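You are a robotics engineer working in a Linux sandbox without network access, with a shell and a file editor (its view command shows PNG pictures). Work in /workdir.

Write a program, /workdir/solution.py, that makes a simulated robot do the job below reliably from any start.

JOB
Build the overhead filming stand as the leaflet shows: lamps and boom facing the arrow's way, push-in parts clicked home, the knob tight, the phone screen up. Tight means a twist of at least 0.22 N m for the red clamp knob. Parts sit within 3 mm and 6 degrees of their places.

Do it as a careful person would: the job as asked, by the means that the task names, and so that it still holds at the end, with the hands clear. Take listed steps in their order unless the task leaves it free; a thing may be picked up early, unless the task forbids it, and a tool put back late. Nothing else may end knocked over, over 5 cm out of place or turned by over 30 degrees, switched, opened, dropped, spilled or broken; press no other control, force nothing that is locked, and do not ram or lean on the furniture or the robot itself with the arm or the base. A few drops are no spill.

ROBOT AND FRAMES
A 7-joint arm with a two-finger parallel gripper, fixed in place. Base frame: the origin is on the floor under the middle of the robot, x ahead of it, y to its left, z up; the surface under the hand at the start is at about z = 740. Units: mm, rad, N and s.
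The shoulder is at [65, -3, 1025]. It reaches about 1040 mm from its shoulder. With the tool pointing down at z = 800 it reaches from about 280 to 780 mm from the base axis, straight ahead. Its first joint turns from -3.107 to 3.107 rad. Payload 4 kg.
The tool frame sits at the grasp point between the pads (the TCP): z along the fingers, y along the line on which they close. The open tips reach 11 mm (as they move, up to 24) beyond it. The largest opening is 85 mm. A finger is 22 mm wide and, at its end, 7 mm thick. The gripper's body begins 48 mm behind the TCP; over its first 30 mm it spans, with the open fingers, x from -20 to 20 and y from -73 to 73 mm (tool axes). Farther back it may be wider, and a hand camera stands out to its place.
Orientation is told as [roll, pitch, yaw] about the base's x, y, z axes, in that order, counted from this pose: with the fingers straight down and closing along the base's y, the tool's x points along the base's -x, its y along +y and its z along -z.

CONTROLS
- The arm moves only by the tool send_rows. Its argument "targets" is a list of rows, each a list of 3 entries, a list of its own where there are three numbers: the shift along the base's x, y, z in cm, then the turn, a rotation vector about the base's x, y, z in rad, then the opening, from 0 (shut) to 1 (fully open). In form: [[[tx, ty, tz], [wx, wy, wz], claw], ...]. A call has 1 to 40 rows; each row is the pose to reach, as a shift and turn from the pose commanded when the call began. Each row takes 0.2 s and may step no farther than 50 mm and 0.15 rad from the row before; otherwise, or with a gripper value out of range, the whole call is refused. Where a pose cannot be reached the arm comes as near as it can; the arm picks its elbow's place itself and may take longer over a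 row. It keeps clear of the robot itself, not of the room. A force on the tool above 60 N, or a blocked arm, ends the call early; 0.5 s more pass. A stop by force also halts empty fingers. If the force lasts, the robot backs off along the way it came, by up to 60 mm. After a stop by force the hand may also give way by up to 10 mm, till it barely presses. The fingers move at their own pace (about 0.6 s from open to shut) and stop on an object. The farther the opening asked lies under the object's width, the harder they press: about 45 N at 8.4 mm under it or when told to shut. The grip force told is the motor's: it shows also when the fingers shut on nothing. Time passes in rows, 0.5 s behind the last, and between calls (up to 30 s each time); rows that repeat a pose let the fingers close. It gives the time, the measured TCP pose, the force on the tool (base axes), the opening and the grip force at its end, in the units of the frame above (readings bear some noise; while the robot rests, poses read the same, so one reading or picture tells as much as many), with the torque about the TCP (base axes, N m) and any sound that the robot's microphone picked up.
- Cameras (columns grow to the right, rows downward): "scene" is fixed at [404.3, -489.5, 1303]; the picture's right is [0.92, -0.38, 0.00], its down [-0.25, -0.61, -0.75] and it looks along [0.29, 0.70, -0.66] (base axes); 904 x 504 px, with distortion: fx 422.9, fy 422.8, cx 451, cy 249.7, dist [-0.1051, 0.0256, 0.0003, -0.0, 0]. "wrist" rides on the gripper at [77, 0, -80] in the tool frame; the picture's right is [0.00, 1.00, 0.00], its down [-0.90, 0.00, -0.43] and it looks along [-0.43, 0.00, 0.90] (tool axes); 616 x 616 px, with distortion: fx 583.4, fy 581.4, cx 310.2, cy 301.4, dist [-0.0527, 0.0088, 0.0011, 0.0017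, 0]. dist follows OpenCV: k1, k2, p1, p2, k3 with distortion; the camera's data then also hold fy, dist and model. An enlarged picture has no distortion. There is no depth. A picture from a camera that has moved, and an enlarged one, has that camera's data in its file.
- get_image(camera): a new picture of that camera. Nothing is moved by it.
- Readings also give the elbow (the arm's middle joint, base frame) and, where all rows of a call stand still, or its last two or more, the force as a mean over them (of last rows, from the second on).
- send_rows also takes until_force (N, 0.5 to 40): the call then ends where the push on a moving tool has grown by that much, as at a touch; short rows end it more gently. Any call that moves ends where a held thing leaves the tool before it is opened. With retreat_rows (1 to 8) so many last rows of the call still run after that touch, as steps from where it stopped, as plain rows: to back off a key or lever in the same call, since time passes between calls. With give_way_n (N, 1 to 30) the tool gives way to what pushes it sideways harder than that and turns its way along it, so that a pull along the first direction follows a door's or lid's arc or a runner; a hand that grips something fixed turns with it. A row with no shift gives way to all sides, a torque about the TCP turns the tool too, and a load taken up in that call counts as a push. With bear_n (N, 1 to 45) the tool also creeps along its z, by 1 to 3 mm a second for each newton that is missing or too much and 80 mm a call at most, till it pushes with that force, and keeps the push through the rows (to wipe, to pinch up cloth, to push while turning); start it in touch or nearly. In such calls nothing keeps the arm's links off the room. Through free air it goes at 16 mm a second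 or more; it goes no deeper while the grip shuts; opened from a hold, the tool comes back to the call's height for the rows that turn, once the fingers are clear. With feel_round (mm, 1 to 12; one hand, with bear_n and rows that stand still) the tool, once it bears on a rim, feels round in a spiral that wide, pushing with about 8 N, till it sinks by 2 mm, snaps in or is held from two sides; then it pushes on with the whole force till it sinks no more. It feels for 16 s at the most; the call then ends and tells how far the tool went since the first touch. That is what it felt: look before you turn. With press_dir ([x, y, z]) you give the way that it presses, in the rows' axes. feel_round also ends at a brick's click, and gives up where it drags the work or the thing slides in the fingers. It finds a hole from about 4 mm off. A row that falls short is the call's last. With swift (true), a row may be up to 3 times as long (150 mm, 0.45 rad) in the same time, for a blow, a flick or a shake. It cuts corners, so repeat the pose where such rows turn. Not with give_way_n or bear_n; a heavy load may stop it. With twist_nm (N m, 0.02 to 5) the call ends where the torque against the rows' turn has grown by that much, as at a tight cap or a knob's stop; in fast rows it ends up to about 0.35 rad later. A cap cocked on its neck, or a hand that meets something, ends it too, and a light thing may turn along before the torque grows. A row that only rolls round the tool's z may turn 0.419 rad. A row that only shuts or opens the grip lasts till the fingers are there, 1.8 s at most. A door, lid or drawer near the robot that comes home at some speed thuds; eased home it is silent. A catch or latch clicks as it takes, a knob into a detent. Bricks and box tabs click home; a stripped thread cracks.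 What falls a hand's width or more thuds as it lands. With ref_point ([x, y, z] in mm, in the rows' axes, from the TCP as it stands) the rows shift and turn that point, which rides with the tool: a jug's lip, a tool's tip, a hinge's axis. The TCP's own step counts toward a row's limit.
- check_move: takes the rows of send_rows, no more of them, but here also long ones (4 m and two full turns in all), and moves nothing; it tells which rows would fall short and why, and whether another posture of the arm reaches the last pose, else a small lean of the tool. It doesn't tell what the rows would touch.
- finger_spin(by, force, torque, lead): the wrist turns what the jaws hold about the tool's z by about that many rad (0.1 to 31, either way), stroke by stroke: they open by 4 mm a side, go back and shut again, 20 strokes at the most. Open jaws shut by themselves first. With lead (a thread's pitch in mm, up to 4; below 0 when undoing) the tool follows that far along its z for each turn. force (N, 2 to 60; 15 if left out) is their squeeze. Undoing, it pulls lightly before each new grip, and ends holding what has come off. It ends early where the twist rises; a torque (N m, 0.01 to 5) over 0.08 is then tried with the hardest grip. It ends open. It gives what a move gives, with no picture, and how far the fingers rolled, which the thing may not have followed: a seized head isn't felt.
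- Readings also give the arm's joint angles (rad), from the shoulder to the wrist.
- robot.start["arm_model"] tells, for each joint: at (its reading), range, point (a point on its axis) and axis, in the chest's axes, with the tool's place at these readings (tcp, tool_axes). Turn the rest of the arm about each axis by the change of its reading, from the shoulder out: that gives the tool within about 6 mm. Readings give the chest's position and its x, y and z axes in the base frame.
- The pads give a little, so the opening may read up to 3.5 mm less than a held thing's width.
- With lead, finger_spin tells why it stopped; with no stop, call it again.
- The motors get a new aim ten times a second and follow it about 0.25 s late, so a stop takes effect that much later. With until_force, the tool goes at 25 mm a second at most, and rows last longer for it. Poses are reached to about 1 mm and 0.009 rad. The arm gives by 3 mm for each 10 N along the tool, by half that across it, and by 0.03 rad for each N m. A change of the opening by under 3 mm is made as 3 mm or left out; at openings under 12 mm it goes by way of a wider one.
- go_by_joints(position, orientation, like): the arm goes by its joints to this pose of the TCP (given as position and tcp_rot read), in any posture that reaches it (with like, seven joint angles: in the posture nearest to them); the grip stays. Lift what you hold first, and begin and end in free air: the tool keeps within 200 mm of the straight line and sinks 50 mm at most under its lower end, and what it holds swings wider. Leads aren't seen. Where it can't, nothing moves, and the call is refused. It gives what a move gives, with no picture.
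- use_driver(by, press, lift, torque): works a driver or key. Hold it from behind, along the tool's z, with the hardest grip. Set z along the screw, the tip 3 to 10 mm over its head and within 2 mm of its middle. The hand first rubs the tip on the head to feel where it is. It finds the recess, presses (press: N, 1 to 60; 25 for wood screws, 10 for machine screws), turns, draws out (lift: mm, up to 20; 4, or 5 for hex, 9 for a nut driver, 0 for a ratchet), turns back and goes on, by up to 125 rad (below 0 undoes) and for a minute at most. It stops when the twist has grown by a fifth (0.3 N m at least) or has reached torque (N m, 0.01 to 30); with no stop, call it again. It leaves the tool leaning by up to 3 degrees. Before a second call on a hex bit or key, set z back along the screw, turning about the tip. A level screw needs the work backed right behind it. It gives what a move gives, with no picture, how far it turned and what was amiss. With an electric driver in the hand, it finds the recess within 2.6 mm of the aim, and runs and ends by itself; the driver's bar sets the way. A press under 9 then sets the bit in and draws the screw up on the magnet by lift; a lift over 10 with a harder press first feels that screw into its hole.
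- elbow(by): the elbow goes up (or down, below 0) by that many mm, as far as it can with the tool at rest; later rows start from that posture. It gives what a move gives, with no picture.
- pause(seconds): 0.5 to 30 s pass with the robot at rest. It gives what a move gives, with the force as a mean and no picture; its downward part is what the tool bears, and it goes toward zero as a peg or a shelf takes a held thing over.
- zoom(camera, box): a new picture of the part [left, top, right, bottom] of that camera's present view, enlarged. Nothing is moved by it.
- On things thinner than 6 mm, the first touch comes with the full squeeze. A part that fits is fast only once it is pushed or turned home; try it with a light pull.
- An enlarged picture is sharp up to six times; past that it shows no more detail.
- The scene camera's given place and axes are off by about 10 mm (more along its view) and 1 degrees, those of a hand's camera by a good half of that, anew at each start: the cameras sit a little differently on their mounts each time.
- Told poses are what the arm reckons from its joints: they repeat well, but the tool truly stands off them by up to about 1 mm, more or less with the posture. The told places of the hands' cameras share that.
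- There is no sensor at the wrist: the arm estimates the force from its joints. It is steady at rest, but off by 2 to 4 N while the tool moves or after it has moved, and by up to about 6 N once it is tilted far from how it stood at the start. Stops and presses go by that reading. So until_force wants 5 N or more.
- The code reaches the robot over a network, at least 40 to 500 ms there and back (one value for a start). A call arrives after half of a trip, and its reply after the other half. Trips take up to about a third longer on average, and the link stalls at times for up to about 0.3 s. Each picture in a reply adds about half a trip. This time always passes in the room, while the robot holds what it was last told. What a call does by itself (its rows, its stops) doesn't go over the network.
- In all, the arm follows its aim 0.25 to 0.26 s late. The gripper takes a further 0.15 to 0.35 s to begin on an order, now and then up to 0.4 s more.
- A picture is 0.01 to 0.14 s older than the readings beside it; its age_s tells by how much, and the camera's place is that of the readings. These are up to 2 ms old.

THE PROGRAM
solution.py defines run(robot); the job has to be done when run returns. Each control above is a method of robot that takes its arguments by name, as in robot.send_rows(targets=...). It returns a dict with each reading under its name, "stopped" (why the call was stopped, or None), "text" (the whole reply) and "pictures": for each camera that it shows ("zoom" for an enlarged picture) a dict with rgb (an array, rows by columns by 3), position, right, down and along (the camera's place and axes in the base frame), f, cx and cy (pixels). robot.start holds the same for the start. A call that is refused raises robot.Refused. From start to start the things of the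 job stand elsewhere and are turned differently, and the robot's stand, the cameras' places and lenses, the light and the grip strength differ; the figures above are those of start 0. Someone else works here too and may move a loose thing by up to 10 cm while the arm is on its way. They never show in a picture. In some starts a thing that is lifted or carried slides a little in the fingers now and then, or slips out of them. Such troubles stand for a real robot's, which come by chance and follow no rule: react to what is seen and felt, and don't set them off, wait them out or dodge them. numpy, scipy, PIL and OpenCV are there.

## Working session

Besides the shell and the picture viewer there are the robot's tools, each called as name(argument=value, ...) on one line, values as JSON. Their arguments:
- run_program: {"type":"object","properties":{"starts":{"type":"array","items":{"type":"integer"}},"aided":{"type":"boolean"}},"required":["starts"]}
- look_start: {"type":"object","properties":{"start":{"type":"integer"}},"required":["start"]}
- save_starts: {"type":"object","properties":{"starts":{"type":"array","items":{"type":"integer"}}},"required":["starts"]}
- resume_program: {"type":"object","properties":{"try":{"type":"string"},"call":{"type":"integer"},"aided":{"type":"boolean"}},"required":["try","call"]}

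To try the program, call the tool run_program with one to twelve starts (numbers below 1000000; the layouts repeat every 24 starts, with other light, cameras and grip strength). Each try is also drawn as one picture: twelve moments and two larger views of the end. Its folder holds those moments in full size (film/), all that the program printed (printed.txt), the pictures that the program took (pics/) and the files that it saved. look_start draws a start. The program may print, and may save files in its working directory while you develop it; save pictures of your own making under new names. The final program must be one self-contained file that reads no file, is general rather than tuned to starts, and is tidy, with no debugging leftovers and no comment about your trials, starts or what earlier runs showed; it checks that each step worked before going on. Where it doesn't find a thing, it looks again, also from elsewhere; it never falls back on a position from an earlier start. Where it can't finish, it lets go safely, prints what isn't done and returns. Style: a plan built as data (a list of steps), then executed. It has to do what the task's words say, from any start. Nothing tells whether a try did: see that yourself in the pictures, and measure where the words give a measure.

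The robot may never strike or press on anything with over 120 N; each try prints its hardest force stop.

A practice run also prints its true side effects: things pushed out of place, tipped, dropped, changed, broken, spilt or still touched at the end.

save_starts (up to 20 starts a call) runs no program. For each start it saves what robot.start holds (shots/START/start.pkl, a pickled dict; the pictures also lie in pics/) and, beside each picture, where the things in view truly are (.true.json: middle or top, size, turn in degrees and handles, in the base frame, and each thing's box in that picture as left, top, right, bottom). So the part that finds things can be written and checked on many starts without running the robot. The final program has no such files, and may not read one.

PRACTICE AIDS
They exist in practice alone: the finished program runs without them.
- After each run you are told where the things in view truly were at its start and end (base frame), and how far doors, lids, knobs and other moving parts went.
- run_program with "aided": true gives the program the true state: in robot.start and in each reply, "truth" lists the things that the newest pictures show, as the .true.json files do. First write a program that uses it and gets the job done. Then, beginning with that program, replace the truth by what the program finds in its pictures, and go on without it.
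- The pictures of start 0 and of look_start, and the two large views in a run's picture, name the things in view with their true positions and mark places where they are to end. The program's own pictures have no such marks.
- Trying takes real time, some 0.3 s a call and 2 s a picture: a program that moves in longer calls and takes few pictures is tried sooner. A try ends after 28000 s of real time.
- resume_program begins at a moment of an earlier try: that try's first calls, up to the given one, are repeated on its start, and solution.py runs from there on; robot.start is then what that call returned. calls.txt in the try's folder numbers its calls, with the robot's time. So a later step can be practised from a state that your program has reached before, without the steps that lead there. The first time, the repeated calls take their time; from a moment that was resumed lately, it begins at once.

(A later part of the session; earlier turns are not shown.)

```bash
cd /workdir; cat src/h_plan.py
```

```text
# ---------------------------------------------------------------- choosing grasps and ways

def round_about(count, first=0.0):
    return tuple(first + 2 * PI * k / count for k in range(count))


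@dataclass(frozen=True)
class Hold:
    """A way to take a part: the pads close on width mm at centre, with their tips bite mm beyond it.

    The tool may stand at one of the yaws, lean about the line of closing by an angle
    between the tilts, and stay higher by one of the rises.
    """
    centre: tuple
    width: float
    bite: float
    yaws: tuple
    tilts: tuple = (0, 0)
    rises: tuple = (0,)
    cost: float = 0.0

    def grip(self, yaw, tilt):
        """The tool's pose in the part's frame."""
        return (pose(self.centre) @ spin(yaw) @ pose(turn=(0, tilt, 0)) @ DOWN
                @ pose((0, 0, self.bite - tip_reach(self.width))))


LENGTHWISE, CROSSWISE = round_about(2), round_about(2, PI / 2)
BY_HEAD, BY_SHAFT = (0, 1.8), (1.0, 2.2)
HOLDS = {
    "microphone": [Hold((0, 0, 70), 24, 10, round_about(24), BY_HEAD, (0, 4, 7))],
    "lamp": [Hold((0, 0, 78), 36, 10, LENGTHWISE, BY_HEAD, (0, 4, 7)),
             Hold((0, 0, 85), 36, 6, LENGTHWISE, BY_HEAD, (0,), 0.8),
             Hold((0, 0, 78), 22.4, 10, CROSSWISE, BY_HEAD, (0, 4, 7))],
    "column": [Hold((0, 0, 137), 34, 12, round_about(4), BY_HEAD, (0, 4, 9)),
               Hold((0, 0, 105), 20, 9, round_about(4), BY_SHAFT, (0, 4), 0.3)],
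    "boom": [Hold((x, 0, 10), 32, 7, LENGTHWISE, (0, 0.65), (0, 3), cost) for x, cost in ((0, 0), (28, 0.1), (55, 0.6))],
    "knob": [Hold((0, 0, 8), 40.6, 4.5, round_about(12, PI / 12), (0, 0), (0, 2))],
    "weight": [Hold((0, 0, 7), 38, 4.5, round_about(24), (0, 0), (0, 2))],
    "cradle": [Hold((0, 0, 14.5), 40, 6, CROSSWISE, (0, 0), (0, 2.5)),
               *(Hold((0, y, 17.5), 67, 8, CROSSWISE, (0, 0), (0, 4), 0.7) for y in (48, -48))],
    "phone": [Hold((0, y, 4), 58, 6.5, CROSSWISE, (0, 0), (0, 2, 3.5), abs(y) / 40) for y in (0, 12, -12)],
}
TALL = ("microphone", "lamp", "column")
TILTS = np.arange(-24, 25) * 0.09
BACK_OFF, LIFT, HOVER = 65.0, 30.0, 40.0
PARKING = [(x, y, -BOARD_THICKNESS) for y in (-185, -235) for x in range(-360, 361, 40)]


@dataclass
class Grasp:
    """The tool's pose in a part's frame, the opening to come with, and where the part is to go.

    across is the hold's line of closing in the part's frame; the pads may stand off it by the angle skew,
    and their middle aside mm off the part's.
    """
    hold: Hold
    grip: np.ndarray
    across: np.ndarray
    skew: float = 0.0
    aside: float = 0.0
    cost: float = 0.0
    opening: float = OPEN
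    seat: np.ndarray = None

    @property
    def widest(self):
        return self.hold.width * np.cos(self.skew) + 22 * np.sin(self.skew)


def backed(T, by):
    return T @ pose((0, 0, -by))


def shortfall(value, wanted):
    """A cost that is 0 from the wanted value up, 1 at nothing, and without end below."""
    return np.inf if value < 0 else max(0.0, 1 - value / wanted) ** 2


class Planner:
    """Finds tool poses that the arm reaches and that keep the hand clear."""

    def __init__(self, arm, bench):
        self.arm, self.bench = arm, bench

    def strain(self, poses):
        """The cost of being near the end of the arm's reach or of the wrist's turn."""
        spare = min(self.arm.spare(T) for T in poses)
        return shortfall(spare, 20) + 0.3 * shortfall(PI - abs(self.arm.roll(poses[0])), 0.3)

    def crowding(self, poses, gap, part):
        """The cost of the hand's nearness to things other than the part."""
        hand = hand_shape(round(gap))
        fixed = min(clearance(hand, T, self.bench.obstacles(part), 2) for T in poses)
        if fixed < 0.5:
            return np.inf
        return 2 * shortfall(min(clearance(hand, T, self.bench.delicate(part), 18) for T in poses) - 2, 16)

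    def neat_grasps(self, part):
        """Grasps that hold a part squarely, as fitting it asks."""
        rise = part.pose[2, :3]
        for hold in HOLDS[part.kind]:
            tilts = TILTS[(np.abs(TILTS) >= hold.tilts[0]) & (np.abs(TILTS) <= hold.tilts[1])]
            for yaw, tilt, up in itertools.product(hold.yaws, tilts, hold.rises):
                grip = hold.grip(yaw, tilt)
                grip = shifted(grip, up * (rise - (rise @ grip[:3, 1]) * grip[:3, 1]))
                head_in_view = 0.3 < -tilt < 1.1
                yield Grasp(hold, grip, grip[:3, 1], cost=hold.cost + abs(tilt) + 0.06 * up + 0.3 * head_in_view)

    def rough_grasps(self, part, count):
        """Random grasps at any tilt, askew and off the middle, which do to get a part out of a tight spot."""
        rise, holds, dice = part.pose[2, :3], HOLDS[part.kind], np.random.default_rng(count)
        for hold in dice.choice(holds, count):
            square = hold.grip(dice.choice(hold.yaws), dice.uniform(-PI, PI))
            across, tip = square[:3, 1], tip_reach(hold.width)
            if rise @ square[:3, 2] > -0.2 or abs(rise @ across) > 0.8:
                continue
            turn = dice.normal(0, 0.22) * rise + dice.normal(0, 0.15) * unit(np.cross(rise, across))
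            aside = dice.integers(2) * dice.uniform(-0.5, 0.5) * max(0, OPEN - hold.width - 10)
            grip = turned(square, turn, hold.centre) @ pose((0, aside, -dice.uniform(0, hold.bite / 2)))
            corners = apply(part.pose @ grip, np.c_[rect(22, hold.width + 2 * abs(aside) + 25), np.full(4, tip)])
            grip = shifted(grip, max(0, dice.uniform(2, 5) + (self.bench.ground(corners) - corners[:, 2]).max()) * rise)
            x, _, z = apply(inverse(grip), hold.centre)
            if abs(x) < 9 and z < tip and length(turn) < 0.6:
                cost = hold.cost + 0.5 + 2 * length(turn) + 0.03 * abs(aside) + 0.08 * (hold.bite - tip + z)
                yield Grasp(hold, grip, across, length(turn), aside, cost)

    def taking(self, part, grasp):
        """The cost of the room at the part, with the best opening for it."""
        tool, best = part.pose @ grasp.grip, (np.inf, OPEN)
        way = [backed(tool, back) for back in np.linspace(0, BACK_OFF, 4)]
        closed = self.crowding([tool, shifted(tool, LIFT * UP)], grasp.hold.width, part)
        for side, cost in ((10, 0.0), (6, 0.15), (3.5, 0.5)):
            gap = min(OPEN, grasp.widest + 2 * (side + abs(grasp.aside)))
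            if closed + cost < closed + best[0]:
                if all(clearance(hand_shape(round(gap)), T, [(part.shape, part.pose)], 3) > 2.5 for T in way):
                    best = min(best, (cost + self.crowding(way, gap, part), gap))
        return best[0] + closed, best[1]

    def placing(self, part, grasp, seats, depth, sink):
        """The cost of the best of the seats for a grasp, and that seat."""
        ways = [[shifted(seat @ grasp.grip, up * UP) for up in (sink, depth + HOVER)] for seat in seats]
        ways = [[*way, backed(way[0], BACK_OFF)] for way in ways]
        strains = [self.strain(way) + 0.01 * length(turn_between(part.pose, seat)) + 0.6 * (1 - abs(seat[2, 2]))
                   + abs(seat[:2, 2] @ unit(seat[:2, 3])) for way, seat in zip(ways, seats)]
        best = np.inf, None
        for k in np.argsort(strains):
            if strains[k] < best[0]:
                cost = strains[k] + self.crowding(ways[k], grasp.widest + 10, part)
                cost += self.crowding(ways[k][:1], grasp.hold.width, part)
                best = (cost, seats[k]) if cost < best[0] else best
        return best

    def best(self, part, grasps, seats, depth=0.0, sink=0.0, most=np.inf):
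        """The best of the grasps, if one costs under most; seats gives the places that a grasp may bring the part to."""
        grasps, best = [grasp for grasp in grasps if (part.pose @ grasp.grip)[2, 2] < -0.25], None
        for grasp in grasps:
            tool = part.pose @ grasp.grip
            grasp.cost += 0.3 * (1 + tool[2, 2]) + self.strain([tool, backed(tool, BACK_OFF), shifted(tool, LIFT * UP)])
        for grasp in sorted(grasps, key=lambda grasp: grasp.cost):
            if grasp.cost >= most:
                break
            cost, grasp.opening = self.taking(part, grasp)
            grasp.cost += cost
            if grasp.cost < most:
                cost, grasp.seat = self.placing(part, grasp, seats(grasp), depth, sink)
                grasp.cost += cost
                best, most = (grasp, grasp.cost) if grasp.cost < most else (best, most)
        return best

    def grasp(self, part, seats, depth=0.0, sink=0.0, most=np.inf):
        """The best neat grasp that brings a part to one of the seats."""
        return self.best(part, self.neat_grasps(part), lambda grasp: seats, depth, sink, most)

    def parking(self, part, most=np.inf):
        """The best grasp that brings a part to an open spot."""
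        spots = self.open_spots(part)
        for count in (3000, 60000):
            grasps = [*self.neat_grasps(part), *self.rough_grasps(part, count)]
            grasp = self.best(part, grasps, lambda grasp: self.rests(part, grasp, spots), most=most)
            if grasp or most < np.inf:
                return grasp

    def open_spots(self, part):
        """The two most open spots on the table in front of the board."""
        taken = np.vstack([apply(T, other.corners) for other, T in self.bench.others(part)])[:, :2]

        def cost(spot):
            room = np.linalg.norm(taken - spot[:2], axis=1).min() - part.shape.radius
            return 9 * shortfall(room, 70) + abs(length(spot[:2]) - 480) / 200 + length(spot - part.middle) / 1000

        return sorted(apply(self.bench.board, PARKING), key=cost)[:2]

    def rests(self, part, grasp, spots):
        """The poses in which a grasp can leave a part at the spots. A tall part is stood up only if it stood before."""
        tips = {"knob": (0, 1, -1), "weight": (0, 2)}.get(part.kind, (0,))
        if part.kind in TALL:
            tips = (1, -1, 0) if part.pose[2, 2] > 0.99 and not grasp.skew else (1, -1)
        seats = []
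        for spot, tip, yaw in itertools.product(spots, tips, round_about(12, heading(self.bench.board[:3, 0]))):
            T = spin(yaw) @ pose(turn=tip * PI / 2 * grasp.across)
            corners = apply(T, part.shape.corners)
            shift = spot - np.r_[apply(T, part.shape.middle)[:2], corners[:, 2].min()]
            if (T @ grasp.grip)[2, 2] < -0.25 and not self.bench.over(corners + shift, BOARD, 8).any():
                seats.append(shifted(T, shift))
        return seats

    def touch(self, point):
        """The pose in which the shut fingers touch a point from above."""
        poses = [leaning(point + tip_reach(0) * UP, (0, 0, 0), yaw) for yaw in round_about(12)]
        return min(poses, key=lambda T: self.strain([T]) + self.crowding([shifted(T, 3 * UP)], 0, None)
                   + 0.1 * length(turn_between(T, self.arm.aim)))

    def vantage(self, target, distance, aside, slant, but=None):
        """A pose with a free view of the target, as near as may be to the wanted bearing and slant."""
        changes = itertools.product(np.arange(-8, 9) * 0.25, np.arange(-8, 8) * 0.08, (0, 50))
        for turn, tip, farther in sorted(changes, key=lambda c: abs(c[0]) + 2.5 * abs(c[1]) + c[2] / 150):
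            T = viewing(target, distance + farther, heading(target) + aside + turn, slant + tip)
            if self.arm.spare(T) > 10 and clearance(hand_shape(round(OPEN)), T, self.bench.obstacles(), 35) >= 35:
                eye = apply(T, CAMERA[:3, 3])
                above = target + 25 * unit(eye - target)
                if not any(shape.hides(apply(inverse(U), eye), apply(inverse(U), [above]))[0]
                           for shape, U in self.bench.things(but) if but):
                    return T
        raise Trouble("no place to look from")

    def raised(self, T, height):
        """T at a height, drawn in or out as far as the arm's reach asks."""
        out = unit(T[:3, 3] * [1, 1, 0])
        poses = (shifted(T, max(0, height - T[2, 3]) * UP + by * out) for by in sorted(range(-300, 200, 15), key=abs))
        return next((U for U in poses if self.arm.spare(U) > min(8, self.arm.spare(T) - 1)), None)

    def room(self, poses):
        """The least room that the hand, and the part in it, have at the poses."""
        arm, obstacles = self.arm, self.bench.obstacles(self.arm.load)
        bodies = [(hand_shape(round(max(arm.gap, arm.opening))), np.eye(4))]
        bodies += [(arm.load.shape, inverse(arm.grip))] if arm.load else []
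        least = 25.0
        for T, (shape, place) in itertools.product(poses, bodies):
            least = clearance(shape, T @ place, obstacles, least) if least > 0 else least
        return least

    def arch(self, start, goal):
        """The best way up, across and down, or None."""
        best = np.inf, None
        lowest = max(start[2, 3], goal[2, 3])
        for height in (0, *np.arange(lowest, max(lowest + 1, 1260), 40)):
            a, b = self.raised(start, height), self.raised(goal, height)
            if a is None or b is None or height / 2000 > best[0]:
                continue
            up, down = between(start, a, step=30), between(b, goal, step=30)
            across = between(a, b, self.arm.turns_to([start, *up, *between(a, b), *down]))
            poses = [*up, *across, *down] if height else across
            if min(self.arm.spare(T) for T in poses) > -3:
                cost = max(height, lowest) / 2000 + 2 * shortfall(self.room(across), 25)
                cost += shortfall(self.room([*up, *down]), 12)
                best = (cost, poses) if cost < best[0] else best
        return best[1]

    def route(self, goal):
        """Poses that take the hand to the goal; out of tight spots and into them it moves along its own axis."""
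        start = self.arm.aim
        for out, back in sorted(itertools.product((0, 80, 160), repeat=2), key=sum):
            leaving = [backed(start, by) for by in range(20, out + 1, 20)]
            coming = [backed(goal, by) for by in range(back - 20, -1, -20)]
            if self.room(leaving + coming) > 0 and all(self.arm.spare(T) > -3 for T in leaving + coming):
                poses = self.arch(backed(start, out), backed(goal, back))
                if poses:
                    return leaving + poses + coming
        raise Trouble("no free way")

    def go(self, goal):
        self.arm.follow(self.route(goal))
```

```bash
cd /workdir; cat src/g_bench.py src/i_scout.py
```

```text
# ---------------------------------------------------------------- what is on the bench

KIT = ("cradle", "boom", "phone", "knob", "weight", "weight", "lamp", "lamp", "column", "microphone")
RESTS = ([0], [PI / 2, PI], np.radians([12, 24, 36, 48, 60, 72, 81, 99]))
LEAST_MERIT, GOOD_MERIT = 0.42, 0.5
COARSE, FINE = (5, 3, 2, 1.2, 0.8), (2, 1.2, 0.7, 0.4, 0.25)


@dataclass(eq=False)
class Part:
    kind: str
    pose: np.ndarray = None
    fitted: bool = False

    @property
    def shape(self):
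        return SHAPES[self.kind]

    @property
    def middle(self):
        return apply(self.pose, self.shape.middle)


def merit(shape, T, views, others, least_length):
    """How well the views bear out a pose: above LEAST_MERIT the thing is there."""
    share, seen = agreement(shape, T, views, others)
    coloured, shown = colouring(shape, T, views, others)
    return share * min(1.0, seen / least_length) * min(1.0, coloured / shown / 0.7)


def level(T):
    """The rotation vector that stands the nearest of a pose's axes upright."""
    axis = T[:3, np.abs(T[2, :3]).argmax()]
    return swing(axis * np.sign(axis[2]), UP)


def plain(kind, T):
    """Of the poses in which a round part looks the same, the one that has its y level and a weight's z up."""
    if kind not in ("microphone", "weight"):
        return T
    if kind == "weight" and T[2, 2] < 0:
        T = turned(T, PI * T[:3, 0], apply(T, SHAPES[kind].middle))
    return T @ spin(heading(T[2, :2]))


class Bench:
    """The foot, the leaflet and the parts, as last seen."""

    def __init__(self, foot):
        self.board = foot
        self.leaflet = foot @ LEAFLET_PLACE
        self.foot = Part("foot", foot, True)
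        self.parts = [self.foot, *(Part(kind) for kind in KIT)]

    def loose(self, kind=None):
        """The parts that are still to be fitted and whose places are known."""
        return [part for part in self.parts if part.pose is not None and not part.fitted and kind in (None, part.kind)]

    def missing(self):
        return [part for part in self.parts if part.pose is None]

    def others(self, *but):
        return [(part.shape, part.pose) for part in self.parts if part.pose is not None and part not in but]

    def things(self, *but):
        return [(BOARD, self.board), (LEAFLET, self.leaflet), *self.others(*but)]

    def obstacles(self, *but):
        easel = self.leaflet @ inverse(LEAFLET_PLACE)
        return [*self.things(*but), (TABLE, self.board), (WALL, self.board), (EASEL, easel)]

    def delicate(self, *but):
        """The things that a touch could knock over or push away."""
        return [(LEAFLET, self.leaflet), *((part.shape, part.pose) for part in self.loose() if part not in but)]

    def over(self, points, shape, margin=0):
        local = apply(inverse(self.board), points)[:, :2]
        return ((local > shape.low[:2] - margin) & (local < shape.high[:2] + margin)).all(1)

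    def ground(self, points):
        """The height of the table, the board, a holder or the foot's plate under points."""
        local = apply(inverse(self.board), points)
        height = np.full(len(local), -BOARD_THICKNESS)
        for solid in (*BOARD.solids, FOOT.solids[0]):
            local[:, 2] = solid.high[2] - 0.1
            height = np.where(solid.depth(local) > 0, np.maximum(height, solid.high[2]), height)
        return self.board[2, 3] + height

    def grounded(self, shape, T):
        """A pose raised or lowered until the shape touches the ground."""
        skin = apply(T, shape.skin)
        return shifted(T, np.quantile(self.ground(skin) - skin[:, 2], 0.99) * UP)

    def fit_leaflet(self, views):
        self.leaflet = fit(LEAFLET, self.leaflet, views, self.others(), (25, 18, 12, 8, 5, 3, 2, 1),
                           (np.eye(3), (30, 30, 0.1, 0.0005, 0.0005, 0.1)))

    def refit(self, part, guess, views, reaches, slack=None):
        """A part's pose near a guess, and its merit."""
        shape, others = part.shape, self.things(part)
        views = [view for view in views if view.covers(apply(guess, shape.corners)).any()]
        T = fit(shape, guess, views, others, reaches, slack)
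        return T, merit(shape, T, views, others, 3 * shape.radius * min(2, len(views) or 1))

    def yellowness(self, part, T, views):
        """Above 0 if the views show yellow where a pose has the lamp's face, below 0 if they show none."""
        yellow, shown = colouring(part.shape, T, views, self.things(part), ["yellow"])
        return 2 * yellow - shown

    def at_rest(self, part, guess, views, reaches=COARSE, slack=None):
        """Like refit, for a part that lies somewhere. Fronts and the knob's top are easily mistaken."""
        T, worth = self.refit(part, guess, views, reaches, slack)
        if part.kind in ("lamp", "phone"):
            T, worth = max((T, worth), self.refit(part, T @ spin(PI), views, reaches[-1:], slack),
                           key=lambda found: found[1] + self.yellowness(part, found[0], views))
        if part.kind == "knob" and T[2, 2] < 0:
            over = self.refit(part, turned(T, PI * T[:3, 0], apply(T, (0, 0, 8.5))), views, reaches, slack)
            T, worth = max((T, 0.9 * worth), over, key=second)
        return plain(part.kind, T), worth * self.possible(part, T, 7)

    def settle(self, part, guess, views):
        """Like at_rest, but also tries the poses round about, as parallel edges can catch a fit."""
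        shape = part.shape
        best = self.at_rest(part, guess, views)
        hops = np.diag([3, 3, 7, 0.2, 0.2, 0.2]) * np.r_[np.ones(3), np.full(3, min(1, 30 / shape.radius))]
        for hop in (*hops, *-hops):
            T = nudged(best[0], hop, apply(best[0], shape.middle))
            best = max(best, self.at_rest(part, T, views, (3, 1.5, 0.8)), key=second)
        T = turned(best[0], level(best[0]), apply(best[0], shape.middle))
        flat = max((self.at_rest(part, U, views, COARSE, (np.eye(3), (30, 30, 1, 0.001, 0.001, 0.7)))
                    for U in (T, self.grounded(shape, T))), key=second)
        return flat if flat[1] > 0.95 * best[1] else best

    def review(self, views):
        """Forgets the places of loose parts that the views should show well and do not."""
        for part in self.loose():
            others = self.things(part)
            if agreement(part.shape, part.pose, views, others)[1] > 6 * part.shape.radius:
                if self.at_rest(part, part.pose, views, (3, 1.5, 0.8))[1] < 0.6 * LEAST_MERIT:
                    part.pose = None

    def search(self, views, rests=RESTS, least=LEAST_MERIT):
        """Looks in the views for the parts whose places are not known: upright first, then lying, then leaning."""
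        ticks = np.arange(-1100, 1100, TILE)
        tiles = np.array([(x, y, self.board[2, 3]) for x in ticks for y in ticks])
        tiles = tiles[(sum(view.covers(tiles, -60) for view in views) >= 2) & self.over(tiles, TABLE, TILE / 2)]
        doubtful = []
        for tilts in rests:
            maps, cell = [], 4 if len(tilts) < 3 else 6
            for part in self.missing():
                maps = maps or [edge_maps(view, self.things(), cell + 1) for view in views]
                rough = guesses(part.kind, tilts, tiles, views, maps, self.ground, cell)
                T, worth = self.best_fit(part, rough, views, 10 * len(tilts))
                note("found", part.kind, len(tilts), worth, T is not None and apply(T, part.shape.middle))
                part.pose = T if worth > GOOD_MERIT else None
                doubtful.append((worth, part, T))
        for worth, part, T in sorted(doubtful, key=lambda found: -found[0]):
            if worth > least and part.pose is None and self.possible(part, T, 7):
                part.pose = T

    def best_fit(self, part, rough, views, tries):
        """The best of the first few distinct guesses once they are fitted, and its merit."""
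        shape, fits = part.shape, []
        ends = np.array([[0, 0, 0], [0, 0, shape.high[2]], [shape.high[0] * (part.kind == "boom"), 0, 0]])
        marks = np.array([apply(T, ends).ravel() for T in rough])
        left = np.ones(len(rough), bool)
        for _ in range(20 * tries):
            if len(fits) == tries or not left.any() or any(worth > 0.6 for _, worth in fits[:-2]):
                break
            first = left.argmax()
            possible = self.possible(part, rough[first], 11)
            left &= np.abs(marks - marks[first]).max(1) > (12 if possible else 5)
            if possible:
                fits.append(self.at_rest(part, rough[first], views))
        T, worth = max(fits, key=second, default=(None, 0))
        return self.settle(part, T, views) if worth > 0.6 * LEAST_MERIT else (T, worth)

    def possible(self, part, T, slack):
        """Whether a part could rest at a pose: borne under its middle, and not inside another thing."""
        points, middle = apply(T, part.shape.skin), apply(T, part.shape.middle)
        if any(length(middle - apply(U, shape.middle)) < 12 for shape, U in self.others(part)):
            return False
        far = np.min([distances(apply(inverse(U), points), shape, slack) for shape, U in self.obstacles(part)], 0)
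        touching = np.float32(points[far < slack, :2])
        return (len(touching) > 2 and far.min() > -slack
                and cv2.pointPolygonTest(cv2.convexHull(touching), tuple(middle[:2]), True) > -12)


# ---------------------------------------------------------------- looking

FOOT_VIEWS = [(0.6, 0.85), (1.6, 0.05), (PI, 0.15), (-1.6, 0.75), (-0.5, 0.4)]
SURVEY = [(330, 90, -0.6, 0.5), (170, 110, -0.5, 0.4), (10, 110, -0.3, 0.4), (-150, 110, -0.9, 0.45),
          (-300, 110, -0.2, 0.5), (-330, -120, -0.3, 0.3), (-150, -150, -0.9, 0.3), (40, -150, -0.4, 0.15),
          (260, -120, -0.9, 0.4)]
WIDE_SURVEY = [(480, 0, -0.3, 0.5), (360, 280, -0.3, 0.7), (100, 200, -1.2, 0.6), (0, 220, 0.9, 0.7),
               (-100, 220, -0.3, 0.7), (-280, 300, -0.3, 0.7), (-450, 250, -0.3, 0.6), (-520, 0, -0.3, 0.5)]
KIT_SHAPE = Shape(FOOT.solids + BOARD.solids, 3.0)
ALL_YAWS = np.radians(np.arange(0, 360, 3))


def visit(arm, goal):
    """Moves high above the table, before anything is known of what stands on it."""
    arm.follow(between(arm.aim, goal, arm.turns_to(between(arm.aim, goal))))


def foot_guesses(arm):
    """Rough poses of the foot: from the fixed camera, then from the wrist camera all round the robot."""
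    yield spot_foot(View(arm.robot.start["pictures"]["scene"]), (0, 0), 800, 6.0, ALL_YAWS, 420)[0]
    found = []
    for bearing in np.radians(np.arange(120, -121, -30)):
        target = apply(spin(bearing), (560, 0, TABLE_HEIGHT))
        visit(arm, viewing(target, 480, bearing - 0.3, 0.5))
        found.append(spot_foot(arm.look(), target, 200, 4.0, ALL_YAWS, 110))
    yield from (T for T, _ in sorted(found, key=second, reverse=True)[:3])


def find_foot(arm):
    """The foot's pose and close views of it, which also tell how the wrist camera sits on its mount."""
    visit(arm, shifted(arm.aim, max(0, 1040 - arm.aim[2, 3]) * UP))
    for foot in foot_guesses(arm):
        out = heading(foot[:3, 3])
        visit(arm, viewing(apply(foot, (0, 0, 20)), 420, out + 0.6, 0.55))
        foot, share = fit_foot(arm.look(), foot, 90)
        if share > 0.35:
            views = []
            for aside, slant in FOOT_VIEWS:
                visit(arm, viewing(apply(foot, (0, 0, 20)), 370 if slant < 0.6 else 430, out + aside, slant))
                views.append(arm.look(apply(foot, FOOT.corners), 15))
            return guess_mount([fit_foot(view, foot, 40)[0] for view in views], views, arm.mount), views
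    raise Trouble("the foot was not found")


class Scout:
    """Keeps the bench's model up to date by looking."""

    def __init__(self, arm):
        foot, close = find_foot(arm)
        self.arm, self.bench = arm, Bench(foot)
        self.planner = Planner(arm, self.bench)
        views = self.tour(SURVEY)
        self.bench.board = self.bench.foot.pose = calibrate(KIT_SHAPE, foot, close + views, arm.mount)
        self.bench.leaflet = self.bench.board @ LEAFLET_PLACE
        self.bench.fit_leaflet(views)
        self.survey(views)

    def glance(self, target, distance, aside, slant, part=None):
        self.planner.go(self.planner.vantage(target, distance, aside, slant, part))
        return self.arm.look()

    def tour(self, stops):
        return [self.glance(apply(self.bench.board, (x, y, 20)), 450, aside, slant) for x, y, aside, slant in stops]

    def survey(self, views):
        """Searches views of the board for the missing parts, then the whole table."""
        self.bench.search(views, RESTS[:1], GOOD_MERIT)
        if self.bench.missing():
            self.bench.search(views + self.tour(WIDE_SURVEY))
        note("survey", self.bench)

    def seek(self, place=None):
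        """Looks for the missing parts round a place, then everywhere."""
        bench = self.bench
        if place is not None:
            x, y, _ = apply(inverse(bench.board), place)
            views = self.tour([(x + dx, min(y + dy, 220), aside, 0.5) for dx, dy, aside in
                               ((60, 40, -1.2), (-60, 40, -0.3), (-60, -60, -1.0), (60, -60, 0.5))])
            bench.review(views)
            bench.search(views)
            note("seek", bench)
        if bench.missing():
            views = self.tour(SURVEY)
            bench.review(views)
            self.survey(views)

    def locate(self, part):
        """Fits a loose part anew from two sides and checks its neighbours; seeks what is no longer there."""
        place = part.middle
        views = [self.glance(place, 380, aside, 0.6, part) for aside in (-1.4, -0.25)]
        T, worth = self.bench.settle(part, part.pose, views)
        note("locate", part, T, worth, views)
        part.pose = T if worth > LEAST_MERIT else None
        lost = len(self.bench.missing()) - (part.pose is None)
        self.bench.review(views)
        if len(self.bench.missing()) > lost:
            self.seek(place)
            return False
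        return True

    def inspect(self, part, seat):
        """Fits a part near a seat from two sides, and with it the stand; gives its pose, or None if it is not there."""
        bench = self.bench
        views = [self.glance(apply(seat, part.shape.middle), 300, aside, 0.8, part) for aside in (-1.4, -0.25)]
        T, worth = max((bench.refit(part, shifted(seat, up * UP), views, (3, *FINE), (np.eye(3), (2, 2, 3, 0.03, 0.03, 0.1)))
                        for up in (0, 4)), key=second)
        note("inspect", part, T, worth, views)
        if part.kind == "lamp":
            T = max(T, T @ spin(PI), key=lambda U: bench.yellowness(part, U, views))
        for other in bench.parts:
            if other.fitted and other is not part and other.kind in ("boom", "cradle"):
                U, good = bench.refit(other, other.pose, views, (3, *FINE), (np.eye(3), (1.5, 1.5, 0.7, 0.02, 0.02, 0.02)))
                note("stand", other, U, good, views)
                other.pose = U if good > LEAST_MERIT else other.pose
        return T if worth > LEAST_MERIT else None
```

```bash
cd /workdir; cat src/b_solids.py src/c_models.py
```

```text
# ---------------------------------------------------------------- solids

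def rect(a, b, radius=0.0):
    corners = np.array([[1, 1], [-1, 1], [-1, -1], [1, -1]]) * [a / 2 - radius, b / 2 - radius]
    if not radius:
        return corners
    arcs = [(k + np.linspace(0, 1, 5)) * PI / 2 for k in range(4)]
    return np.vstack([c + radius * np.c_[np.cos(t), np.sin(t)] for c, t in zip(corners, arcs)])


def disc(diameter, sides=32):
    t = np.arange(sides) * 2 * PI / sides
    return diameter / 2 * np.c_[np.cos(t), np.sin(t)]


class Solid:
    """An outline drawn up through levels (z, or z and an inset), less its holes."""

    def __init__(self, outline, levels, at=(0, 0), colour=None, holes=()):
        outline = np.array(outline, float)
        half = np.abs(outline).max(0)
        levels = [level if isinstance(level, tuple) else (level, 0) for level in levels]
        rings = np.array([np.c_[outline * (1 - inset / half) + at, np.full(len(outline), z)]
                          for z, inset in levels])
        ahead = np.roll(rings, -1, axis=1)
        sides = unit(np.cross(ahead[:-1] - rings[:-1], rings[1:] - rings[:-1]))
        caps = np.tile(UP, (1, len(outline), 1))
        normals = np.concatenate([-caps, sides, caps])
        level_edges = rings, ahead, normals[:-1], normals[1:]
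        rising_edges = rings[:-1], rings[1:], np.roll(sides, 1, axis=1), sides
        self.edges = [np.vstack([a.reshape(-1, 3), b.reshape(-1, 3)])
                      for a, b in zip(level_edges, rising_edges)]
        self.corners = rings.reshape(-1, 3)
        self.normals = np.vstack([sides.reshape(-1, 3), -UP, UP])
        self.offsets = (self.corners @ self.normals.T).max(0)
        self.low, self.high = self.corners.min(0), self.corners.max(0)
        self.colour, self.holes = colour, holes

    def depth(self, points):
        """How far points lie inside the material (below 0: outside)."""
        depth = (self.offsets - points @ self.normals.T).min(-1)
        for hole in self.holes:
            depth = np.minimum(depth, (points @ hole.normals[:-2].T - hole.offsets[:-2]).max(-1))
        return depth

    def span(self, eye, points):
        """Where each line of sight enters and leaves the hull, in shares of its length."""
        rate = (points - eye) @ self.normals.T
        rate[np.abs(rate) < 1e-9] = 1e-9
        share = (self.offsets - self.normals @ eye) / rate
        return (np.where(rate < 0, share, 0).max(1).clip(0, 1),
                np.where(rate > 0, share, 1).min(1).clip(0, 1))

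    def blocks(self, eye, points):
        """The share of each line of sight that runs through material."""
        enter, leave = self.span(eye, points)
        share = np.maximum(leave - enter, 0)
        for hole in self.holes:
            a, b = hole.span(eye, points)
            share -= np.maximum(np.minimum(b, leave) - np.maximum(a, enter), 0)
        return share

    def surface(self, step):
        """Points on the hull, about one step apart, with their normals."""
        middle, half = self.corners.mean(0), (self.high - self.low) / 2
        ticks = [(np.arange(n) + 0.5) / n * 2 - 1 for n in np.ceil(2 * half / step).astype(int)]
        rays = [np.array(list(itertools.product(*(ticks[:k] + [[-1, 1]] + ticks[k + 1:])))) * half
                for k in range(3)]
        rays = np.vstack(rays) + self.low + half - middle
        reach = (rays @ self.normals.T) / (self.offsets - self.normals @ middle)
        return middle + rays / reach.max(1)[:, None], self.normals[reach.argmax(1)]


class Shape:
    """A rigid thing made of solids, with samples of its edges and of its coloured faces."""

    def __init__(self, solids, step=2.0):
        self.solids, self.step = solids, step
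        self.corners = np.vstack([s.corners for s in solids])
        self.low, self.high = self.corners.min(0), self.corners.max(0)
        self.middle = (self.low + self.high) / 2
        self.radius = length(self.high - self.low) / 2
        self.balls = np.array([[*(s.low + s.high) / 2, length(s.high - s.low) / 2] for s in solids])
        self.sample_edges(step)
        self.sample_faces(2 * step)

    def holds(self, points):
        return np.any([s.depth(points) > 0 for s in self.solids], axis=0)

    def sample_edges(self, step):
        every = [s for solid in self.solids for s in (solid, *solid.holes)]
        a, b, left, right = (np.vstack(c) for c in zip(*(s.edges for s in every)))
        size = np.linalg.norm(b - a, axis=1)
        count = np.ceil(size / step).astype(int)
        edge = np.repeat(np.arange(len(a)), count)
        share = np.concatenate([(np.arange(n) + 0.5) / n for n in count])
        points = a[edge] + (b - a)[edge] * share[:, None]
        along, left, right = unit(b - a)[edge], left[edge], right[edge]
        sharp = (left * right).sum(1) < 0.8
        across = np.cross(along, left)
        around = sum(self.holds(points + 0.1 * (np.cos(t) * left + np.sin(t) * across)).astype(int)
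                     for t in (np.arange(12) + 0.5) * PI / 6)
        real = (around > 0) & (around < 12) & ((around != 6) | ~sharp)
        self.points, self.along, self.sharp = points[real], along[real], sharp[real]
        self.left, self.right, self.size = left[real], right[real], (size / count)[edge][real]

    def sample_faces(self, step):
        found = [s.surface(step) for s in self.solids]
        points, normals = (np.vstack(c) for c in zip(*found))
        colours = np.repeat([s.colour or "" for s in self.solids], [len(p) for p, _ in found])
        bare = self.holds(points - 0.05 * normals) & ~self.holds(points + 0.05 * normals)
        self.skin, self.skin_normals, self.skin_colours = points[bare], normals[bare], colours[bare]

    def hides(self, eye, points):
        """Which points the shape hides from the eye, all in the shape's own frame."""
        hidden = np.zeros(len(points), bool)
        far = np.linalg.norm(points - eye, axis=1)
        balls = self.balls[:, :3] - eye
        ahead = (balls @ (points - eye).T / far).clip(0, far)
        passing = (balls ** 2).sum(1)[:, None] - 2 * ahead * (balls @ (points - eye).T / far) + ahead ** 2
        passing = passing < self.balls[:, 3:] ** 2
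        for k in np.flatnonzero(passing.any(1)):
            near = passing[k] & ~hidden
            if near.any():
                hidden[near] = self.solids[k].blocks(eye, points[near]) * far[near] > 0.05
        return hidden

    def outline(self, eye):
        """The edge samples that show from the eye: sharp edges and the rims of round faces."""
        sight = eye - self.points
        rim = ((sight * self.left).sum(1) > 0) != ((sight * self.right).sum(1) > 0)
        index = np.flatnonzero(self.sharp | rim)
        return index[~self.hides(eye, self.points[index])]




def distances(points, shape, most):
    """About how far points, in a shape's frame, are from it, up to most (below 0: inside)."""
    far = np.full(len(points), float(most))
    for box in (shape, *shape.solids):
        near = ((points > box.low - most) & (points < box.high + most)).all(1)
        if box is shape and not near.any():
            break
        if box is not shape and near.any():
            far[near] = np.minimum(far[near], -box.depth(points[near]))
    return far


def clearance(shape, T, others, most=25.0):
    """About the least distance from the shape to the other things, up to most (below 0: overlap)."""
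    least = most
    for other, U in others:
        if length(apply(T, shape.middle) - apply(U, other.middle)) < shape.radius + other.radius + most:
            least = min(least, distances(apply(inverse(U) @ T, shape.points), other, most).min(),
                        distances(apply(inverse(T) @ U, other.points), shape, most).min())
    return least
# ---------------------------------------------------------------- the kit

BOARD_THICKNESS, PIN, SLOT = 9.0, -66.3, 104.0


def block(a, b, levels, at=(0, 0), colour=None, holes=()):
    return Solid(rect(a, b), levels, at, colour, holes)


def socket(outer, inner, levels, at, colour):
    return Solid(outer, levels, at, colour, [Solid(inner, levels, at)])


def foot_shape():
    """Origin under the plate's middle, x along the arrow. The whole stand is told in this frame."""
    return Shape([
        Solid(rect(124, 124, 8), [0, 12], colour="blue"),
        socket(rect(34, 34), rect(20.3, 20.3), [12, 40], (8, 0), "blue"),
        socket(rect(20, 20), rect(10.3, 10.3), [12, 25], (44, 45), "blue"),
        socket(rect(20, 20), rect(10.3, 10.3), [12, 25], (44, -45), "blue"),
        socket(disc(20), disc(8.3), [12, 25], (-40, -43), "blue"),
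        block(16, 8, [12, 12.3], (38, 0), "yellow"),
        Solid([[13, 0], [0, 11], [0, -11]], [12, 12.3], (46, 0), "yellow")])


def board_shape():
    """The parts board with its holders, in the foot's frame."""
    brackets = [block(a, b, [0, 5], (sx * (70 - a / 2), sy * (70 - b / 2)), "dark")
                for sx in (1, -1) for sy in (1, -1) for a, b in ((30, 8), (8, 30))]
    return Shape([
        block(700, 260, [-BOARD_THICKNESS, 0], (38, 20), "wood"), *brackets,
        socket(rect(22, 22), rect(9, 9), [0, 12], (-127, 10), "dark"),
        socket(rect(40, 40), rect(21, 21), [0, 24], (-127, 95), "dark"),
        socket(rect(24, 24), rect(11, 11), [0, 12], (-197, 95), "dark"),
        socket(rect(24, 24), rect(11, 11), [0, 12], (-262, 95), "dark"),
        socket(rect(38, 60), rect(31, 15), [0, 13], (223, -20), "dark"),
        block(40, 96, [0, 9], (328, -20), "dark")], 5.0)


def microphone_shape():
    return Shape([
        Solid(disc(8, 16), [0, 12]),
        Solid(disc(15), [12, 55], colour="steel"),
        Solid(disc(24), [(55, 3.5), 61, 78, (81.5, 2.8), (84, 8)], colour="dark")], 1.5)


def lamp_shape():
    """The light faces along x."""
    head = [(64, 2.5), (64.7, 0.7), 66.5, 89.5, (91.3, 0.7), (92, 2.5)]
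    return Shape([
        block(10, 10, [0, 12]),
        Solid(disc(16), [12, 64], colour="dark"),
        Solid(rect(22, 36, 2.6), head, colour="white"),
        block(0.4, 30, [67, 89], (11.2, 0), "yellow")], 1.5)


def column_shape():
    return Shape([
        block(20, 20, [(0, 0.8), 0.8, 133], colour="steel"),
        block(34, 34, [133, 141], colour="dark"),
        block(20, 20, [141, 156.5, (159, 1.6)], colour="steel"),
        Solid(disc(7.6, 16), [159, 166, (167.5, 1.2)])], 1.5)


def boom_shape():
    """Origin under the square hole; the slot lies along x, the pin behind."""
    holes = [block(20.3, 20.3, [0, 20]), block(30.3, 14.3, [0, 20], (SLOT, 0))]
    return Shape([
        Solid(rect(223, 32, 6), [0, 20], (23.5, 0), "brown", holes),
        Solid(disc(8, 16), [20, 51, (54, 1.5)], (PIN, 0))])


def knob_shape():
    star = disc(42, 24)
    star[1::2] *= 39 / 42
    teeth = [Solid(star[[k - 1, k, k + 1]], [3, 14], colour="red") for k in range(0, 24, 2)]
    bore = [Solid(disc(8.5), [0, 14])]
    return Shape([Solid(star[1::2], [3, 14], colour="red", holes=bore), *teeth,
                  Solid(disc(34), [0, 3], colour="red", holes=bore)], 1.5)


def weight_shape():
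    return Shape([socket(disc(38), disc(9), [0, 14], (0, 0), "grey")], 1.5)


def cradle_shape():
    solids = [block(30, 14, [0, 12]), block(40, 56, [12, 17], colour="yellow")]
    for sy in (1, -1):
        window = block(20, 17, [12, 17], (0, sy * 50))
        solids.append(block(67, 38.5, [12, 17], (0, sy * 47.25), "yellow", [window]))
        for sx in (1, -1):
            solids.append(block(2, 30.5, [17, 23.5], (sx * 32.5, sy * 51.25)))
            solids.append(block(17, 2, [17, 23.5], (sx * 21.5, sy * 65.5)))
    return Shape(solids)


def phone_shape():
    """The speaker's slit lies along y."""
    return Shape([
        Solid(rect(58, 124, 7.5), [0, 8], colour="red"),
        Solid(rect(53.5, 119.5, 5), [8, 8.2], colour="glass"),
        block(14, 1.6, [8.2, 8.4], (0, 56))])


FOOT, BOARD = foot_shape(), board_shape()
TABLE = Shape([block(1800, 700, [-40, -BOARD_THICKNESS], (38, 70))], 60.0)
LEAFLET = Shape([block(420, 305, [-3, 0], (0, 152.5))], 6.0)
LEAFLET_PLACE = pose((38, 197, -7), (PI / 3, 0, 0))
EASEL = Shape([block(420, 192, [-BOARD_THICKNESS, -6], (38, 293))], 8.0)
WALL = Shape([block(1800, 40, [-40, 900], (38, 450))], 60.0)
SHAPES = {"foot": FOOT, "microphone": microphone_shape(), "lamp": lamp_shape(), "column": column_shape(),
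          "boom": boom_shape(), "knob": knob_shape(), "weight": weight_shape(),
          "cradle": cradle_shape(), "phone": phone_shape()}


# ---------------------------------------------------------------- the hand

OPEN = 85.0
WRIST = 310.0
CAMERA_PITCH = 0.4448
CAMERA = pose((77, 0, -80.9), (0, -CAMERA_PITCH, 0)) @ spin(PI / 2)
DOWN = pose(turn=(0, PI, 0))


def tip_reach(gap):
    """How far the finger tips stand out beyond the TCP at an opening."""
    return 11 + float(np.sqrt(57.1 ** 2 - (37.6 - (OPEN - gap) / 2) ** 2)) - 43


@cache
def finger_shape(gap):
    """The fingers at an opening in whole mm, in the tool's frame."""
    tip, half = tip_reach(gap), gap / 2
    solids = []
    for side in (1, -1):
        solids += [block(22, 7.5, [tip - 38, tip], (0, side * (half + 3.75))),
                   block(22, 15, [tip - 42, tip - 22], (0, side * (half + 8))),
                   block(40, 31, [tip - 62, tip - 38], (0, side * (half + 16)))]
    return Shape(solids, 4.0)


@cache
def hand_shape(gap):
    """The fingers with their linkage, the gripper's body, the cameras and the wrist."""
    return Shape([
        *finger_shape(gap).solids, block(40, 2 * max(64, gap / 2 + 31), [-98, -48]),
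        Solid(disc(84, 12), [-150, -66]), Solid(disc(100, 12), [-WRIST - 45, -140]),
        block(170, 46, [-125, -68], (17, 0)), block(45, 96, [-185, -130], (60, 0))], 7.0)
```

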